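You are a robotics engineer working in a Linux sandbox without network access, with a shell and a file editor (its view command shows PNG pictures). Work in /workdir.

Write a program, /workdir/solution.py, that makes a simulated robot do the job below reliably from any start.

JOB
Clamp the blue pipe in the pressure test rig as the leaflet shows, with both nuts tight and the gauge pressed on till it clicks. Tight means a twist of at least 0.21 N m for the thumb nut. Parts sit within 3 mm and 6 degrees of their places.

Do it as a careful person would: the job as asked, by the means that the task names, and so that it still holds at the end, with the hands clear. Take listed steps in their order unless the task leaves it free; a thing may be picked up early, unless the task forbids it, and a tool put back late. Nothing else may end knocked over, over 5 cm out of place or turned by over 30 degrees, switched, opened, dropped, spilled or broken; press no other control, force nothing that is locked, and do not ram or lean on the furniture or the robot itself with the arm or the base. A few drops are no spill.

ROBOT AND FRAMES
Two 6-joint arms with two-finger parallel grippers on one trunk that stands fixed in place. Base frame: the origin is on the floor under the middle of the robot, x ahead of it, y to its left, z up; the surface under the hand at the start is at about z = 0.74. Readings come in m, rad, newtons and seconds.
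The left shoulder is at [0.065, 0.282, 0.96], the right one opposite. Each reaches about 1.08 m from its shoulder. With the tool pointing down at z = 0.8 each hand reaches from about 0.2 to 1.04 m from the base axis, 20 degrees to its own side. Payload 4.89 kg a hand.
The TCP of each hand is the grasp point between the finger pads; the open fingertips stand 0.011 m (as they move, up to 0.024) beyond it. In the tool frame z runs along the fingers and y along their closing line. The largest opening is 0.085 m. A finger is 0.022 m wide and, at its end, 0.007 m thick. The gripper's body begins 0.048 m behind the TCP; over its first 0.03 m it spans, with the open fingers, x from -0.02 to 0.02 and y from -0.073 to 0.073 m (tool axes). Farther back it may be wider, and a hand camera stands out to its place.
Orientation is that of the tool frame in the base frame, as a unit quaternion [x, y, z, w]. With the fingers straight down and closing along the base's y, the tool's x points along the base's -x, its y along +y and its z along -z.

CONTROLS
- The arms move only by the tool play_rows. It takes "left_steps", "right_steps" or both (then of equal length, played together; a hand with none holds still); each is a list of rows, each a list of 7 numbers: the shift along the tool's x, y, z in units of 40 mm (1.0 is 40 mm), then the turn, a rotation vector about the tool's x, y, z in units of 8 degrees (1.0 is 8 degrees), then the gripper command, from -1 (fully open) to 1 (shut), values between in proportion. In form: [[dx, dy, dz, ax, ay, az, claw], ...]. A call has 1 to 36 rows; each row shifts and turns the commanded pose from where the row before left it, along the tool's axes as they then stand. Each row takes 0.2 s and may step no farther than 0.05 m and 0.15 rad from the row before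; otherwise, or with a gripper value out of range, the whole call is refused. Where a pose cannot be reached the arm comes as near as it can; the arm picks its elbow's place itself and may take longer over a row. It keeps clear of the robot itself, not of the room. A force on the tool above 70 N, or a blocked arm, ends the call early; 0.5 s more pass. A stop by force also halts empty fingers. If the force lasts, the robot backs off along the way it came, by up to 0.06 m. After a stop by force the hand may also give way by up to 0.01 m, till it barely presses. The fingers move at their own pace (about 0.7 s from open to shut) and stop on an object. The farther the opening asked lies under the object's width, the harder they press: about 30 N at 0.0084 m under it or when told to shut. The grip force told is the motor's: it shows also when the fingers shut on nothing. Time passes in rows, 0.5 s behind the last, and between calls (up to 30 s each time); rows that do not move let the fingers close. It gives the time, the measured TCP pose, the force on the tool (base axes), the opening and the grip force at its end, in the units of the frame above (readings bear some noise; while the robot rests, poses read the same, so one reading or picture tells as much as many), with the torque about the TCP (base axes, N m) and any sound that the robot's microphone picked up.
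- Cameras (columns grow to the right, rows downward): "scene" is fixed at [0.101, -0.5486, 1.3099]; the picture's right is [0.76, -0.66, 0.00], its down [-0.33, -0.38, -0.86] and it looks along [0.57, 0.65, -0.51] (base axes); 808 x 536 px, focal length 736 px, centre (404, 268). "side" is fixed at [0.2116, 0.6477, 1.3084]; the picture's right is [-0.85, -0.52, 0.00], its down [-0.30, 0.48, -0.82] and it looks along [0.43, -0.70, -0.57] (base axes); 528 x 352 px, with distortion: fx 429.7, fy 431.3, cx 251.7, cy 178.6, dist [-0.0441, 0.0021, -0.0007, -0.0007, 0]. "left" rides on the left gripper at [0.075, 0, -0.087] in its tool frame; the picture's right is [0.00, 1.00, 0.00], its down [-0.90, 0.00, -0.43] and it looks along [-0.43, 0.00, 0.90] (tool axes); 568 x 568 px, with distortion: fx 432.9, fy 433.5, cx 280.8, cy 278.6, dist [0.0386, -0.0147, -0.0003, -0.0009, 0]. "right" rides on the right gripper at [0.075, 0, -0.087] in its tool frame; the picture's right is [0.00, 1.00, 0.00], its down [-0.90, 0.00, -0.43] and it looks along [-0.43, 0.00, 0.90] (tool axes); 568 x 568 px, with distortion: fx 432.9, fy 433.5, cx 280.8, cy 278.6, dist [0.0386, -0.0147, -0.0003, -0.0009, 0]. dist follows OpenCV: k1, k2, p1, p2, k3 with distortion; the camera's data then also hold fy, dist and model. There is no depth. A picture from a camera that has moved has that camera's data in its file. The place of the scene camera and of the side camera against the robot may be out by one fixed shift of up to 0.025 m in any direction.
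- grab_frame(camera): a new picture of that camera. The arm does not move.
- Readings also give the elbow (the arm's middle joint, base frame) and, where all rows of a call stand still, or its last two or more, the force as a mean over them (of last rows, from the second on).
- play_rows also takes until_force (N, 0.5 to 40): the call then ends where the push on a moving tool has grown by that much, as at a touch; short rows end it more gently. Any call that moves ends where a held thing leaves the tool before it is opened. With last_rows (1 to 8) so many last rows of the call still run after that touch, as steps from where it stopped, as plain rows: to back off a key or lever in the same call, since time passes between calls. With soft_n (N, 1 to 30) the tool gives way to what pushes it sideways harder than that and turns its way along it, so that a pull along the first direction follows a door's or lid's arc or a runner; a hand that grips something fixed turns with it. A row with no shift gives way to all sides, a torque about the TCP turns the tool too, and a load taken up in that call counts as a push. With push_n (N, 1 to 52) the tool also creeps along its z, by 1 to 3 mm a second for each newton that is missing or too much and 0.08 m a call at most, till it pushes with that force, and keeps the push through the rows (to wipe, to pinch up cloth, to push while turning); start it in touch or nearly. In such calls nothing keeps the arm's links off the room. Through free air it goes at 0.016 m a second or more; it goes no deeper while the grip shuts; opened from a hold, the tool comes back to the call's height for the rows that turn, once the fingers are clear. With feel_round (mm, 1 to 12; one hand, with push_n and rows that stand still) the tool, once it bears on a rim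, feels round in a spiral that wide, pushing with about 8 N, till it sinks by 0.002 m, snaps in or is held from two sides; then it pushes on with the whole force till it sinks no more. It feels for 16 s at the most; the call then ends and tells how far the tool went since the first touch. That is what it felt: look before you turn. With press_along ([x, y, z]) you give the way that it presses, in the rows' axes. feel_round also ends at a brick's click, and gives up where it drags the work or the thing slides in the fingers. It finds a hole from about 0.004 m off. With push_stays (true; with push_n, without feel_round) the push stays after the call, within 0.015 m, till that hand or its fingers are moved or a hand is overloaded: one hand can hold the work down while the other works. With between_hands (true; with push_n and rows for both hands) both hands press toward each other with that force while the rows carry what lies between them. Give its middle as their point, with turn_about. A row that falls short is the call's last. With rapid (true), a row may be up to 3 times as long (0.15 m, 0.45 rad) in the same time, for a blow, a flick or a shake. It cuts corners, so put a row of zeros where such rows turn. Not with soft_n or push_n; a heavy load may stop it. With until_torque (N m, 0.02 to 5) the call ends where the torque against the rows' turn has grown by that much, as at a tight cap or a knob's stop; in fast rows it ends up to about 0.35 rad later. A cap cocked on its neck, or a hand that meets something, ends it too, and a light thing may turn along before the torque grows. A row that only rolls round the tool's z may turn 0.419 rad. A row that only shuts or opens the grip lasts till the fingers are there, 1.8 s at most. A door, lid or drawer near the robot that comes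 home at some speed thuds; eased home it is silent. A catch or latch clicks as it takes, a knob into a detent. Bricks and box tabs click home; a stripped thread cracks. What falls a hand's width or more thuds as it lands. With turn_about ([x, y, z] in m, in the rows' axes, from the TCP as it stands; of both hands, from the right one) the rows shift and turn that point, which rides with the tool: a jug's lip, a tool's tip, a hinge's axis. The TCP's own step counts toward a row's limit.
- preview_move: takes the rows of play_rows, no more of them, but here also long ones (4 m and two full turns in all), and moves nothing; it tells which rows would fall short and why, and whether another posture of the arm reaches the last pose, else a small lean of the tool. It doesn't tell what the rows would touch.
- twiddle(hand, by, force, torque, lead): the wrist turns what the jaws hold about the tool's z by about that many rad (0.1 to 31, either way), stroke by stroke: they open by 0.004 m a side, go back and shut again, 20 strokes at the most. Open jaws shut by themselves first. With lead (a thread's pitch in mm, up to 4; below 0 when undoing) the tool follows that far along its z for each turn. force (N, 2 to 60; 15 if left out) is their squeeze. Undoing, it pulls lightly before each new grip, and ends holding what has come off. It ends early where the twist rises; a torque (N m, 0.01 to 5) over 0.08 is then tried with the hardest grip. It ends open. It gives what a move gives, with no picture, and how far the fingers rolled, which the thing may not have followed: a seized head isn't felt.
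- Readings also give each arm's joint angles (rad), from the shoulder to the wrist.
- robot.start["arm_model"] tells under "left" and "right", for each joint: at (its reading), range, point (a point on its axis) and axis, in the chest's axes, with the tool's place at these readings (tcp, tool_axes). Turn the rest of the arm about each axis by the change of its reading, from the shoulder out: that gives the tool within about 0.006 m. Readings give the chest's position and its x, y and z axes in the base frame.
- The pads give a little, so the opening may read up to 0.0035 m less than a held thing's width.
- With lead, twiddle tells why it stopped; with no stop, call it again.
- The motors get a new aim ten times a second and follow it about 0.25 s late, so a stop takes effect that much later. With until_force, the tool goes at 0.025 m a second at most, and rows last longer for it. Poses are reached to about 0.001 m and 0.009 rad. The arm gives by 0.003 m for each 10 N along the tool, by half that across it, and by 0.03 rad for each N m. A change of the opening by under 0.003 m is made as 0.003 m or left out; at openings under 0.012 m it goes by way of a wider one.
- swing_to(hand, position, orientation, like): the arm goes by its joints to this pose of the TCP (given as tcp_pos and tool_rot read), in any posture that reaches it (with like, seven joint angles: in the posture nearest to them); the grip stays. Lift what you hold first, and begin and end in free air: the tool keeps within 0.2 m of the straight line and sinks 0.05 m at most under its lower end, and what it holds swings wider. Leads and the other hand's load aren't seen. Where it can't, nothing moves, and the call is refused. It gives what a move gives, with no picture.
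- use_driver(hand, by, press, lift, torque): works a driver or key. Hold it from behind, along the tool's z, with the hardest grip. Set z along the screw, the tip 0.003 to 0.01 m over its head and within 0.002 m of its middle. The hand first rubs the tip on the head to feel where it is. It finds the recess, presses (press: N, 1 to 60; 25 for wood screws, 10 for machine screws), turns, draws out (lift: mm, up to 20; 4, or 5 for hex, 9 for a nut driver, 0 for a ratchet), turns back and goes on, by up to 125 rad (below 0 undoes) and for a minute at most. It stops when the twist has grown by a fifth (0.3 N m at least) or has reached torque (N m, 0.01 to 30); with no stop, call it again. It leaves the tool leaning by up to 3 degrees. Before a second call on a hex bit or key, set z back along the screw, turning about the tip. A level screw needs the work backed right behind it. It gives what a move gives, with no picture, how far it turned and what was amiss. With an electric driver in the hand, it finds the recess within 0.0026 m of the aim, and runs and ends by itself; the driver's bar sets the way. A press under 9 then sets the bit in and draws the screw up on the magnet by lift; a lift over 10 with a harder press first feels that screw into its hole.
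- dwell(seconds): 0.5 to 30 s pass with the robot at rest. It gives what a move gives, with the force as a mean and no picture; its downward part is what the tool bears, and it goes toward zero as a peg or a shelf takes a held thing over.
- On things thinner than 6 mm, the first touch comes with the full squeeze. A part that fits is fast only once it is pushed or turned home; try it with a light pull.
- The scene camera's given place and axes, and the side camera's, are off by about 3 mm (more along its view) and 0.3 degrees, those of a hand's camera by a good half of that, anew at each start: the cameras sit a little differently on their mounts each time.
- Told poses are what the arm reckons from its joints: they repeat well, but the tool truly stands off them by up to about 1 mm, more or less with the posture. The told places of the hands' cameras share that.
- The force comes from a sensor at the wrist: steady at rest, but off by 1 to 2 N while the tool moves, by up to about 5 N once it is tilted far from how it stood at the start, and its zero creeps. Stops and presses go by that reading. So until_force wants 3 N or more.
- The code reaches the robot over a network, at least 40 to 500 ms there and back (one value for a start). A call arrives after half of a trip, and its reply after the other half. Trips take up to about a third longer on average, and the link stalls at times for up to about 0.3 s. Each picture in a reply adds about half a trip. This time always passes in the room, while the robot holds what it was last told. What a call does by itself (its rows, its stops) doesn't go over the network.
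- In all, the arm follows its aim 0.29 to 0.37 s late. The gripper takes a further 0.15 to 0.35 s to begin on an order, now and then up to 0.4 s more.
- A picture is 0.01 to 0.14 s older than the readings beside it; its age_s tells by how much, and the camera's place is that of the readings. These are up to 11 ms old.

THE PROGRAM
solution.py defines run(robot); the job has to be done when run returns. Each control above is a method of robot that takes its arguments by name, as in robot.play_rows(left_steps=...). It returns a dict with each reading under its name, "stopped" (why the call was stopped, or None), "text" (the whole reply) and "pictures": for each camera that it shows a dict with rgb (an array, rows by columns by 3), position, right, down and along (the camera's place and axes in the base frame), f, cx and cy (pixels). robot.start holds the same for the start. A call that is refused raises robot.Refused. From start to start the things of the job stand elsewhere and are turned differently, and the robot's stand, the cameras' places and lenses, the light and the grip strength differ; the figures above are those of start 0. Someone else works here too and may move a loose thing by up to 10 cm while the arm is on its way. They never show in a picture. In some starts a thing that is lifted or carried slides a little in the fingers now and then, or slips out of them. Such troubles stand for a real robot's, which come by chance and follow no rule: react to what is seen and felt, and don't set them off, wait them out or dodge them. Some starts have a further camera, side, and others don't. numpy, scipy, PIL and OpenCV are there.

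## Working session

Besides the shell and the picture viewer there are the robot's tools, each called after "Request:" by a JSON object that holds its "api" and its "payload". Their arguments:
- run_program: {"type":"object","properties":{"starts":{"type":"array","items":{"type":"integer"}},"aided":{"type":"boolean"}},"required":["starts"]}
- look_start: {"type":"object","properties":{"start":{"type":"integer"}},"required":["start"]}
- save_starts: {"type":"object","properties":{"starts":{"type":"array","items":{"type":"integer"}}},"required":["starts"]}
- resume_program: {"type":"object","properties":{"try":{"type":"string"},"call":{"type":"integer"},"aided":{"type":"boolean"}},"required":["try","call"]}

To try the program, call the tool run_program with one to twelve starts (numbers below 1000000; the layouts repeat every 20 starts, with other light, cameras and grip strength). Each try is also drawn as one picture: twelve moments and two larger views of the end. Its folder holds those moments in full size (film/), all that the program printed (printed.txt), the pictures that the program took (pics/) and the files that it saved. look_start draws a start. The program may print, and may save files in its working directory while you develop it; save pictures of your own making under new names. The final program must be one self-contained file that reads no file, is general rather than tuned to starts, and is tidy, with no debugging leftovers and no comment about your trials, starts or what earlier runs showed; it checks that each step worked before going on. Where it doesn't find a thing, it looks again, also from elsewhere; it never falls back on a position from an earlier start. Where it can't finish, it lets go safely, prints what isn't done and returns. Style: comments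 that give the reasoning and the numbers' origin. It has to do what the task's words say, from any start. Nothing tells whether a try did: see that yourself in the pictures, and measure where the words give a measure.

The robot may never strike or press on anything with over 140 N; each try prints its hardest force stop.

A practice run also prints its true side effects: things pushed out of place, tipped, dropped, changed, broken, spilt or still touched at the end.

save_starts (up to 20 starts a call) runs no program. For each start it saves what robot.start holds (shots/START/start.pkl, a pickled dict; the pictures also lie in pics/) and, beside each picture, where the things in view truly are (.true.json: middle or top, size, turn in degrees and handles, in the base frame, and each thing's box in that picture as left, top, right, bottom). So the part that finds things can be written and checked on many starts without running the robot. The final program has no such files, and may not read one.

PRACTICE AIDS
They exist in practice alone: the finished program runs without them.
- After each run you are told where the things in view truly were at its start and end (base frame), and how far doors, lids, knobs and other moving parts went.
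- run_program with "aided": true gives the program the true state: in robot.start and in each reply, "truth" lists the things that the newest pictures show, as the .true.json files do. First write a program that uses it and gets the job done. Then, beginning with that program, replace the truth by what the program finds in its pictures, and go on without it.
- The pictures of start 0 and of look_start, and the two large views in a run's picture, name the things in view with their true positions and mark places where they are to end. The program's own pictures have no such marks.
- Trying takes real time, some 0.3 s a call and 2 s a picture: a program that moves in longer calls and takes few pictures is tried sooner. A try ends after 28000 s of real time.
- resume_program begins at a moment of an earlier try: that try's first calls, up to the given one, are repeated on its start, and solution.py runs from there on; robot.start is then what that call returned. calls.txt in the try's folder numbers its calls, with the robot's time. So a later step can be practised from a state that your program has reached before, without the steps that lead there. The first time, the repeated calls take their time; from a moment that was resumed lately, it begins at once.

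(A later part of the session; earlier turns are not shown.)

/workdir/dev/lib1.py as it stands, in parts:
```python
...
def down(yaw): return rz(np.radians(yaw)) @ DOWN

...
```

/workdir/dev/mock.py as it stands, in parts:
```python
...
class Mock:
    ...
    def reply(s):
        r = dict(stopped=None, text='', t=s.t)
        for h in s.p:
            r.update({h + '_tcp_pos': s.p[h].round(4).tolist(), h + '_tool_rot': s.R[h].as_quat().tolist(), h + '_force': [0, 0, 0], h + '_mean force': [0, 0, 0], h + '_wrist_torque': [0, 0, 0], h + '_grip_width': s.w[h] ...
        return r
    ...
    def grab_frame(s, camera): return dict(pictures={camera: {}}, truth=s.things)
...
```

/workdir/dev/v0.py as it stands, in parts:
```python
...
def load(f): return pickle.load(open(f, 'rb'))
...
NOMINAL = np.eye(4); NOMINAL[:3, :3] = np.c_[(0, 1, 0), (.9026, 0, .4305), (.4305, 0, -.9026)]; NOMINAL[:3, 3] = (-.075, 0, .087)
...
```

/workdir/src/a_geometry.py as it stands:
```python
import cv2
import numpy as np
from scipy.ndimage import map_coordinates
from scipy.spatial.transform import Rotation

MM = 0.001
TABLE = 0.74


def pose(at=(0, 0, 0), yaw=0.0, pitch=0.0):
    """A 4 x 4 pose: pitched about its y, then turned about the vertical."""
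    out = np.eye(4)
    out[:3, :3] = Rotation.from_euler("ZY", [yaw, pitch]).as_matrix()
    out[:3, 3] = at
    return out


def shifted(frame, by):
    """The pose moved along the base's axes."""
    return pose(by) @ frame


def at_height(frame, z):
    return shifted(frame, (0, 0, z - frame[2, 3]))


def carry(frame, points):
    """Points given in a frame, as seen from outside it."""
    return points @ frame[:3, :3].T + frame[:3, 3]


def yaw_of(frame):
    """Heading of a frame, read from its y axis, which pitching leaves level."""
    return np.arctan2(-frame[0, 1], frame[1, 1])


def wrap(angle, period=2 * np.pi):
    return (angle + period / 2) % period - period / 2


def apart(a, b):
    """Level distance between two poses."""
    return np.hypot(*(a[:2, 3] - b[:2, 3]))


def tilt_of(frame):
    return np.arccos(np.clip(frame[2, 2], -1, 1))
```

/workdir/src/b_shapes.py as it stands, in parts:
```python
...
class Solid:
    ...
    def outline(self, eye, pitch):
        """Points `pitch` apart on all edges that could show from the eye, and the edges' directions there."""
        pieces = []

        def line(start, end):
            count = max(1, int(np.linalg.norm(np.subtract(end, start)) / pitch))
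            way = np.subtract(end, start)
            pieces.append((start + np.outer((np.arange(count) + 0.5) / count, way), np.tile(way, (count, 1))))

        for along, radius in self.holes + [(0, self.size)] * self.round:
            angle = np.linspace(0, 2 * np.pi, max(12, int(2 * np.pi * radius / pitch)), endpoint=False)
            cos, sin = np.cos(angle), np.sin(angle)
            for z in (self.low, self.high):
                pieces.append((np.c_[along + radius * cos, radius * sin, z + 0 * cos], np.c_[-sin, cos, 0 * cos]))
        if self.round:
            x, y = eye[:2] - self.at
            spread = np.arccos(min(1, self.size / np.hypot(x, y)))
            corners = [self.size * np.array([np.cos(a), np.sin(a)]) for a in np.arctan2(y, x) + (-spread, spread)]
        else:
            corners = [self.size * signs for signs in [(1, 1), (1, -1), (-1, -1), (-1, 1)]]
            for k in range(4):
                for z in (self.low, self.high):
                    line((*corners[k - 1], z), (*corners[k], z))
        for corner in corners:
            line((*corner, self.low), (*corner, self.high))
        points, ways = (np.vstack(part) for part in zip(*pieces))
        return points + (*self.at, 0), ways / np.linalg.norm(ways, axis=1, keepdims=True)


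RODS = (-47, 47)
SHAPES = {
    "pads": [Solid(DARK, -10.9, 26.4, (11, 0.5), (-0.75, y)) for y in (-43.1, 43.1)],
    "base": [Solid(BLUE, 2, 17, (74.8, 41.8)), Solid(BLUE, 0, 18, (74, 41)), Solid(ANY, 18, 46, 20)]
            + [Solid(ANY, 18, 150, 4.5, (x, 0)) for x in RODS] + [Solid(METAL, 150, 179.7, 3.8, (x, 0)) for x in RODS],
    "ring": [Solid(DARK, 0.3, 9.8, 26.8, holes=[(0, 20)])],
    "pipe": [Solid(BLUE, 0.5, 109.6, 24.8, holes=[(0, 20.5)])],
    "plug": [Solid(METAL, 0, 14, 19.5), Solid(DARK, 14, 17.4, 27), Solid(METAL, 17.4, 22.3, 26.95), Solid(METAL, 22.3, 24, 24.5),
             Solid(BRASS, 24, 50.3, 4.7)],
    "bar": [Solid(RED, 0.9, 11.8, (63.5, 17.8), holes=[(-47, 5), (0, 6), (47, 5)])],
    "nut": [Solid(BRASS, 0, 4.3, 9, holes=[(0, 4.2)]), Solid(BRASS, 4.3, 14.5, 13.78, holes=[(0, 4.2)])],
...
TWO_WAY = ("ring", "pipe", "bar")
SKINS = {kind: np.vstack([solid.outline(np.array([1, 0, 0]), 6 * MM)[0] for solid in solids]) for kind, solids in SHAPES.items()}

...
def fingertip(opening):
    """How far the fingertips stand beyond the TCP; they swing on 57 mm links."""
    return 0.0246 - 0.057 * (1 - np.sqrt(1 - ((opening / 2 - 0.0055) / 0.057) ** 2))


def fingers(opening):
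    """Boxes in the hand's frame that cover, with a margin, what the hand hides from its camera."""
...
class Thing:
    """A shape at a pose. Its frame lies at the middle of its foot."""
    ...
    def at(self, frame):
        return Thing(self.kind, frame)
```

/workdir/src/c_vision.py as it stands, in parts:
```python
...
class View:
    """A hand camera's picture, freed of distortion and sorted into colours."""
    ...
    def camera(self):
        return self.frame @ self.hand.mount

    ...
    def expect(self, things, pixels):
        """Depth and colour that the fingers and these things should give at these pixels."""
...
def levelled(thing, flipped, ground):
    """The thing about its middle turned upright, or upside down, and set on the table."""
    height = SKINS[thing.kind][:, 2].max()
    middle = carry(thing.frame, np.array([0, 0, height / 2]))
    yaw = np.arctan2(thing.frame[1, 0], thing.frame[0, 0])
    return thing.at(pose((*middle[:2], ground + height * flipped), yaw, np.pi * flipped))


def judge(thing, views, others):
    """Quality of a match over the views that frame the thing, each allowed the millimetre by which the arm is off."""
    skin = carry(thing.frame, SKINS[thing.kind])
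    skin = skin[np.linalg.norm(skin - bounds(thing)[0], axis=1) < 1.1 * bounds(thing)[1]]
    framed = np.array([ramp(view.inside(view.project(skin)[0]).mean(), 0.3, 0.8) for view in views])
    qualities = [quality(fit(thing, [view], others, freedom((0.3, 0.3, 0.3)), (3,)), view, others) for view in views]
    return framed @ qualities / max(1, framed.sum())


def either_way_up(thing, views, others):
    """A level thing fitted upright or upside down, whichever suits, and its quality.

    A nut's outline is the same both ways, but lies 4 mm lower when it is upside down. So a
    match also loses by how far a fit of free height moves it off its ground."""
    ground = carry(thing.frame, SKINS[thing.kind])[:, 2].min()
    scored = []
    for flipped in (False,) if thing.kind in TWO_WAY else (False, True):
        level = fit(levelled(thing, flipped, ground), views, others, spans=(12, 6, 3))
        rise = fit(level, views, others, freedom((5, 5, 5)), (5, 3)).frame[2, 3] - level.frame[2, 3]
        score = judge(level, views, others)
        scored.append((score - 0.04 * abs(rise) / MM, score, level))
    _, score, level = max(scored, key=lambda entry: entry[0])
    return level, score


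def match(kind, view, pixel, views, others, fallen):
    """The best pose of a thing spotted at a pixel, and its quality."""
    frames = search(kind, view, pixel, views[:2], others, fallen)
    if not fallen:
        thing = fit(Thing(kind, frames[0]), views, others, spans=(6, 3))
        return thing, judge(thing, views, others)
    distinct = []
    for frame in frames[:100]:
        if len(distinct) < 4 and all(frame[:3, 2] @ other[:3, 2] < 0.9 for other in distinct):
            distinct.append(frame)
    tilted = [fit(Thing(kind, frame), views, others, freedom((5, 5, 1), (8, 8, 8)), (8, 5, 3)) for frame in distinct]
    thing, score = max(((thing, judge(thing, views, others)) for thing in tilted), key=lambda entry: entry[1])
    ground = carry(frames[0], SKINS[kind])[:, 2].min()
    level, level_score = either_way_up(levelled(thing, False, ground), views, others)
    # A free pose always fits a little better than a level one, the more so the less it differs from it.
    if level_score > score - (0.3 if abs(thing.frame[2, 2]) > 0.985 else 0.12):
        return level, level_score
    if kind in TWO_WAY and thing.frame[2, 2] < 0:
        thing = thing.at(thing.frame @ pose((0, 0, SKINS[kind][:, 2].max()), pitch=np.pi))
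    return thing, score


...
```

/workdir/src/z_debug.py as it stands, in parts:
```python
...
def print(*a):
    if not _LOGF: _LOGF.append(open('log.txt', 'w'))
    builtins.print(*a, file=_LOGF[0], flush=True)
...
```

```bash
cd /workdir; mkdir -p old; cp src/d_hand.py old/d_hand_truth.py; mv src/e_job_truth.py src/b_models_min.py old/; cp src/z_debug.py old/z_debug_truth.py
python3 - <<'E'
import re
p='src/a_geometry.py'; s=open(p).read()
s=s.replace('import cv2\n','from collections import namedtuple\n\nimport cv2\n').replace('from scipy.spatial.transform','from scipy.spatial import cKDTree\nfrom scipy.spatial.transform')
s=s.replace('''def pose(at=''','''class Mishap(Exception):
    """One attempt went wrong; after a new look another may do."""


class GiveUp(Exception):
    """The job can't be finished."""


def pose(at=''',1)
open(p,'w').write(s)
p='src/b_shapes.py'; s=open(p).read()
s=s.replace('''        return points + (*self.at, 0), ways / np.linalg.norm(ways, axis=1, keepdims=True)
''','''        return points + (*self.at, 0), ways / np.linalg.norm(ways, axis=1, keepdims=True)

    def skin(self):
        """Points on the edges and, 12 mm apart, on a box's top and round a cylinder's side."""
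        points = [self.outline(np.array([1, 0, 0]), 6 * MM)[0]]
        if self.round:
            rim = points[0][points[0][:, 2] == self.low]
            points += [rim + (0, 0, rise) for rise in np.arange(12 * MM, self.high - self.low, 12 * MM)]
        else:
            x, y = np.meshgrid(*(np.arange(-half, half, 12 * MM) for half in self.size))
            points.append(np.c_[x.ravel(), y.ravel(), np.zeros(x.size)] + (*self.at, self.high))
        return np.vstack(points)
''')
s=s.replace('SKINS = {kind: np.vstack([solid.outline(np.array([1, 0, 0]), 6 * MM)[0] for solid in solids]) for kind, solids in SHAPES.items()}','SKINS = {kind: np.vstack([solid.skin() for solid in solids]) for kind, solids in SHAPES.items()}')
s=s.replace('''        return Thing(self.kind, frame)
''','''        return Thing(self.kind, frame)

    @property
    def skin(self):
        return carry(self.frame, SKINS[self.kind])

    @property
    def middle(self):
        return carry(self.frame, np.array([0, 0, SKINS[self.kind][:, 2].max() / 2]))

    def turned_over(self):
        return self.at(self.frame @ pose((0, 0, SKINS[self.kind][:, 2].max()), pitch=np.pi))
''')
open(p,'w').write(s)
p='src/c_vision.py'; s=open(p).read()
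s=s.replace('''    height = SKINS[thing.kind][:, 2].max()
    middle = carry(thing.frame, np.array([0, 0, height / 2]))
    yaw = np.arctan2(thing.frame[1, 0], thing.frame[0, 0])
    return thing.at(pose((*middle[:2], ground + height * flipped), yaw, np.pi * flipped))
''','''    upright = thing.at(pose((*thing.middle[:2], ground), np.arctan2(thing.frame[1, 0], thing.frame[0, 0])))
    return upright.turned_over() if flipped else upright
''')
s=s.replace('''    skin = carry(thing.frame, SKINS[thing.kind])
''','''    skin = thing.skin
''')
s=s.replace("ground = carry(thing.frame, SKINS[thing.kind])[:, 2].min()","ground = thing.skin[:, 2].min()")
s=s.replace("thing = thing.at(thing.frame @ pose((0, 0, SKINS[kind][:, 2].max()), pitch=np.pi))","thing = thing.turned_over()")
open(p,'w').write(s)
E
cat > src/d_hand.py <<'E'


# The hand's frame here is the tool frame stood upright: z up the fingers, x away from the camera.
UPRIGHT = np.diag([-1.0, 1.0, -1.0])
WIDEST = 0.085


def hand_boxes(opening):
    """The hand as boxes (back, front, half width, underside): fingers, links, body, cable bracket, camera and its arm."""
    half, tip = opening / 2 / MM, -fingertip(opening) / MM
    return MM * np.array([(-11, 11, half + 8, tip), (-14, 14, half + 15, tip + 22), (-20, 20, half + 24, 20),
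                          (-20, 20, 63 + half / 4, 40), (28, 53, 16, 83), (-98, -62, 13, 82), (-62, -30, 6, 95)])


class Hand:
    """One arm, driven in poses of the base frame."""

    def __init__(self, robot, side):
        self.robot, self.side = robot, side
        self.sign = 1 if side == "left" else -1
        self.shoulder = np.array(robot.start["chest position"]) + robot.start["arm_model"][side]["point"][0]
        self.reply = robot.start
        self.aim = self.measured()
        self.opening = min(WIDEST, self.read("grip_width"))
        # The camera as the robot's data give it: 75 mm out, 87 mm up, looking 25.5 degrees inward. Refined by sight.
        self.mount = pose((-0.075, 0, 0.087), 0, np.radians(180 - 25.5)) @ pose(yaw=np.pi / 2)
        self.calibrated = False
        self.load = None  # the held thing, posed in the hand's frame
        self.heard = ""

    def read(self, name):
        return self.reply[f"{self.side}_{name}"]

    def measured(self):
        frame = pose(self.read("tcp_pos"))
        frame[:3, :3] = Rotation.from_quat(self.read("tool_rot")).as_matrix() @ UPRIGHT
        return frame

    def held(self, frame):
        """The load as it would stand with the hand at this pose."""
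        return self.load.at(frame @ self.load.frame)

    def heading(self, at):
        """Direction of the arm's plane when the wrist is at this place, 0.133 m to its inner side."""
        x, y = at[:2] - self.shoulder[:2]
        return np.arctan2(y, x) + self.sign * np.arcsin(min(1, 0.133 / np.hypot(x, y)))

    def wrist(self, frame):
        """The wrist's joints by the arm's model: 0.242 m up the tool, then 0.1 m back, then 0.133 m aside."""
        centre = frame[:3, 3] + 0.242 * frame[:3, 2]
        aside = pose(yaw=self.heading(centre))[:3, 1]
        back = np.cross(frame[:3, 2], aside)
        second = centre + 0.1 * back / np.linalg.norm(back)
        return np.array([centre, second, second + self.sign * 0.133 * aside])

    def spare_reach(self, frame):
        """What is left of the 0.817 m of upper arm and forearm."""
        return 0.817 - np.linalg.norm(self.wrist(frame)[2] - self.shoulder)

    def roll(self, frame):
        """How far the last joint is rolled from its middle; it ends at 3.05 rad either way."""
        centre, second, _ = self.wrist(frame)
        x, y, _ = (second - centre) @ frame[:3, :3]
        return np.arctan2(y, -x)

    def facing(self, at, roll=0.0):
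        """The upright pose at a place with this roll."""
        return pose(at, self.heading(np.asarray(at)) + roll)

    def within_reach(self, frame):
        """The pose, drawn towards the shoulder till the elbow keeps a slight bend."""
        inward = (self.shoulder - frame[:3, 3]) * (1, 1, 0)
        for _ in range(100):
            if self.spare_reach(frame) > 0.012:
                break
            frame = shifted(frame, 0.004 * inward / np.linalg.norm(inward))
        return frame

    def clearance(self, frame, opening, points):
        """Least distance between these points and the hand, coming along its fingers, or its wrist."""
        x, y, z = carry(np.linalg.inv(frame), points).T
        back, front, side, under = hand_boxes(opening).T[:, :, None]
        boxes = np.maximum(0, np.maximum(back - x, x - front)) ** 2 + np.maximum(0, abs(y) - side) ** 2 + np.maximum(0, under - z) ** 2
        flange = np.maximum(0, np.hypot(x, y) - 0.038) ** 2 + np.maximum(0, 0.085 - z) ** 2
        joints = np.linalg.norm(points[:, None] - self.wrist(frame), axis=2) - 0.065
        return min(np.sqrt(min(boxes.min(), flange.min())), joints.min())

    def lowest(self, frame, opening):
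        """Height of the lowest corner of the hand or its wrist."""
        back, front, side, under = hand_boxes(opening).T
        x, y, z, height = frame[2]
        boxes = height + np.minimum(x * back, x * front) - abs(y) * side + z * under
        return min(boxes.min(), height + 0.085 * z - 0.038 * np.hypot(x, y), self.wrist(frame)[:, 2].min() - 0.065)

    def _path(self, goal, step):
        """Poses from the aim to the goal; the roll goes round by the joint's middle, never by its end."""
        ends = (self.aim, goal)
        yaws = [self.heading(end[:3, 3]) + self.roll(end) for end in ends]
        first, last = (Rotation.from_matrix((pose(yaw=-yaw) @ end)[:3, :3]) for yaw, end in zip(yaws, ends))
        lean = (first.inv() * last).as_rotvec()
        way = goal[:3, 3] - self.aim[:3, 3]
        turn = abs(yaws[1] - yaws[0]) + np.linalg.norm(lean)
        poses = []
        for share in np.linspace(0, 1, 2 + int(max(np.linalg.norm(way) / step, turn / 0.14))):
            frame = pose(self.aim[:3, 3] + share * way, yaws[0] + share * (yaws[1] - yaws[0]))
            frame[:3, :3] = frame[:3, :3] @ (first * Rotation.from_rotvec(share * lean)).as_matrix()
            poses.append(frame)
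        return poses

    def _call(self, control, **arguments):
        try:
            self.reply = getattr(self.robot, control)(**arguments)
        except self.robot.Refused as refusal:
            raise Mishap(f"{control} was refused: {refusal}") from None
        self.heard += " ".join(line for line in self.reply["text"].split("\n") if line.startswith("heard"))

    def _play(self, rows, **options):
        claw = float(np.clip(1 - 2 * self.opening / WIDEST, -1, 1))
        self._call("play_rows", **{f"{self.side}_steps": [[*map(float, row), claw] for row in rows]}, **options)

    def move(self, goal, step=0.04, rest=0, **options):
        """Go straight to a pose, `step` m a row, with `rest` still rows after. Tells whether it got there."""
        poses = self._path(goal, step)
        rows = []
        for before, after in zip(poses, poses[1:]):
            change = np.linalg.inv(before) @ after
            turn = Rotation.from_matrix(change[:3, :3]).as_rotvec(degrees=True)
            rows.append([*(UPRIGHT @ change[:3, 3] / 0.04), *(UPRIGHT @ turn / 8)])
        rows += [[0] * 6] * rest
        for first in range(0, len(rows), 36):
            self._play(rows[first:first + 36], **options)
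            if self.reply["stopped"] or "out of reach" in self.reply["text"]:
                self._note_stop(poses[0], goal)
                return False
        self.aim = self.measured() if "push_n" in options else goal
        return True

    def _note_stop(self, start, goal):
        """After a touch the robot's aim stays on the line, as far as the tool got; else it is where the tool is."""
        self.aim = self.measured()
        if "on the row's line" in self.reply["text"] and np.allclose(start[:3, :3], goal[:3, :3], atol=0.002):
            way = goal[:3, 3] - start[:3, 3]
            self.aim = shifted(start, way * ((self.aim[:3, 3] - start[:3, 3]) @ way) / (way @ way))

    def go(self, goal, **options):
        """Move through what should be free air; more gently with a load."""
        if not self.move(goal, **{"step": 0.025 if self.load else 0.04, **options}):
            raise Mishap(f"the {self.side} arm was stopped on its way")

    def settle(self, goal):
        """Come down to a pose in free air closely. Joint friction leaves up to 1 mm; most of
        that is taken out on the last 4 mm down, in which the joints keep their way of turning."""
        point = self.load.frame[:3, 3] if self.load else np.zeros(3)
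        for rise in (4, 2, 0):
            self.go(shifted(goal, (0, 0, rise * MM)), step=0.015)
            error = carry(self.measured(), point) - carry(self.aim, point)
            if rise and np.hypot(*error[:2]) > 0.4 * MM:
                self.aim = shifted(self.aim, 0.7 * error)

    def grip(self, opening):
        self.opening = opening
        self._play([[0] * 6])
        return self.read("grip_width")

    def force(self):
        """The force on the tool, as a mean over three still rows."""
        self._play([[0] * 6] * 3)
        return np.array(self.read("mean force"))

    def twiddle(self, **options):
        """Turn what is between the fingers. Gives the angle and whether the torque asked was reached."""
        self._call("twiddle", hand=self.side, **options)
        self.aim, self.opening = self.measured(), self.read("grip_width")
        stopped = self.reply["stopped"]
        if stopped and "twist" not in stopped:
            raise Mishap(stopped)
        return self.reply["fingers rolled"], bool(stopped)

    def look(self):
        picture = self.robot.grab_frame(camera=self.side)["pictures"][self.side]
        return View(picture, self, self.measured(), self.read("grip_width"))
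E
cat > src/e_grips.py <<'E'


# In mm: the TCP over the foot in an upright grip, the width then held and the opening to come down with; height and
# width of the waist, where a fallen part is taken; the foot over the table as the part meets the rig and as it is let
# go; and the push (N) that seats it.
Part = namedtuple("Part", "grip width opening waist girth entry released push")
PARTS = dict(ring=Part(28.4, 8.5, 22, 5, 54, 46, 42, 6), pipe=Part(100, 48.5, 75, 80, 49, 46, 28, 12),
             plug=Part(53.5, 9.6, 40, 19, 54, 138, 124, 10), bar=Part(26, 36, 60, 6, 36, 180, 148, 8),
             nut=Part(28.5, 27.5, 55, 10, 27.5, 180, 167, 5), gauge=Part(49, 49.5, 75, 39, 49.5, 176, 162, 8))
# Camera down, the camera would meet the table beyond 42 degrees; camera up, the wrist beyond 55.
PITCHES = np.radians([0, -15, 15, -30, 30, -36, 42, -42, 48, 55])
TURNS = np.radians(np.arange(0, 360, 15))

# `hold` is the hand's pose in the thing's frame. The widths are in m: to come with, to ask for and to expect.
Grip = namedtuple("Grip", "thing hold opening asked width")


def upright_grips(thing):
    """Grips along the part's own axis, in which it can go straight on to the rig. The ring is pinched by its wall."""
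    part = PARTS[thing.kind]
    hold = pose((0, 21.8 * MM * (thing.kind == "ring"), part.grip * MM))
    if tilt_of(thing.frame) < np.radians(40):
        for turn in (0, np.pi) if thing.kind == "bar" else TURNS:
            for opening in (part.opening, part.width + 12):
                yield Grip(thing.at(thing.frame @ pose(yaw=turn)), hold, opening * MM, 0, part.width * MM)


def slanted_grips(thing):
    """Grips across the waist with a level closing line: pitching the hand then stands the part up or lays it down."""
    part = PARTS[thing.kind]
    x, y, z = thing.frame[2, :3]
    turns = TURNS if abs(z) > 0.99 else np.arctan2(y, x) + np.array([0, np.pi])
    # The ring is rubber: squeezed by 10 mm it is held, and still keeps its shape.
    asked, width = (44, 47) if thing.kind == "ring" else (0, part.girth)
    for way_up in (thing, thing.turned_over()) if thing.kind in TWO_WAY else (thing,):
        for turn in (0, np.pi) if thing.kind == "bar" else turns:
            turned = way_up.at(way_up.frame @ pose(yaw=turn))
            for pitch in PITCHES:
                about = pose((0, 0, part.waist * MM), 0, pitch - pitch_of(turned.frame))
                # The pads reach past the waist by `bite`, and may sit off their middle to keep a corner off the table.
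                for bite, off in [(12, 0), (7, 0), (4, 0), (4, 3), (4, -3)]:
                    hold = about @ pose((off * MM, 0, fingertip(width * MM) - bite * MM))
                    yield Grip(turned, hold, min(part.girth + 20, 80) * MM, asked * MM, width * MM)


def merit(hand, frame, grip, points):
    """How well the hand fits at a pose, in m of room less a little for roll and lean; -inf if it doesn't."""
    if hand.lowest(frame, grip.width) < TABLE + MM or hand.spare_reach(frame) < 0.015 or abs(hand.roll(frame)) > 2.8:
        return -np.inf
    room = hand.clearance(frame, grip.opening, points)
    if room < 1.5 * MM:
        return -np.inf
    bite = fingertip(grip.width) - grip.hold[:3, 2] @ (grip.hold[:3, 3] - (0, 0, PARTS[grip.thing.kind].waist * MM))
    return min(room, 0.015) + 0.3 * (grip.opening - grip.width) + np.clip(bite, 0, 0.012) - 0.002 * abs(hand.roll(frame)) - 0.01 * tilt_of(frame)


def free_spot(points):
    """The place with most room on the middle of the table, where both hands reach well."""
    spots = np.array([(x, y) for x in np.arange(0.44, 0.73, 0.02) for y in np.arange(-0.3, 0.31, 0.02)])
    room = cKDTree(points[:, :2]).query(spots)[0]
    return spots[np.argmax(np.minimum(room, 0.18) - 0.1 * np.linalg.norm(spots - (0.6, 0), axis=1))]


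def resting(hand, grip, lying, spot, points):
    """The best pose of the hand to set the gripped part down in, upright or lying, and its merit."""
    best = (-np.inf, None)
    for pitch in (np.pi / 2, -np.pi / 2) if lying else (0,):
        if not PITCHES.min() - 0.05 < wrap(pitch + pitch_of(grip.hold)) < PITCHES.max() + 0.05:
            continue
        for yaw in TURNS[::2]:
            thing = grip.thing.at(pose((*spot, 0), yaw, pitch))
            frame = at_height(thing.frame, TABLE - thing.skin[:, 2].min())
            # A ring may be let go 4 mm over the table; the fingertips could not get lower round so flat a thing.
            score = merit(hand, shifted(frame @ grip.hold, (0, 0, 4 * MM * (thing.kind == "ring"))), grip, points)
            if lying:  # the next grip, from the part's top end, has to fit too
                score += min(0, merit(hand, pose((*spot, TABLE + 0.04), yaw + np.pi * (pitch < 0), 0.87), grip, points))
            if score > best[0]:
                best = (score, frame @ grip.hold)
    return best
E
python3 - <<'E'
p='/workdir/src/a_geometry.py'; s=open(p).read()
s=s.replace('''def wrap(''','''def pitch_of(frame):
    """Pitch of a frame whose y axis is level."""
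    return np.arctan2(-frame[2, 0], frame[2, 2])


def wrap(''',1)
open(p,'w').write(s)
E
python3 - <<'E'
exec(open('/workdir/dev/v0.py').read())
print(pose((-0.075, 0, 0.087), 0, np.radians(180 - 25.5)) @ pose(yaw=np.pi / 2)); print(NOMINAL); print({k:len(v) for k,v in SKINS.items()})
E
```

```text
[[-0.    0.9   0.43 -0.07]
 [ 1.    0.    0.    0.  ]
 [-0.    0.43 -0.9   0.09]
 [ 0.    0.    0.    1.  ]]
[[-0.    0.9   0.43 -0.07]
 [ 1.    0.    0.    0.  ]
 [-0.    0.43 -0.9   0.09]
 [ 0.    0.    0.    1.  ]]
{'pads': 84, 'base': 1074, 'ring': 98, 'pipe': 542, 'plug': 288, 'bar': 213, 'nut': 104, 'gauge': 197, 'holder': 104, 'leaflet': 2014}
```

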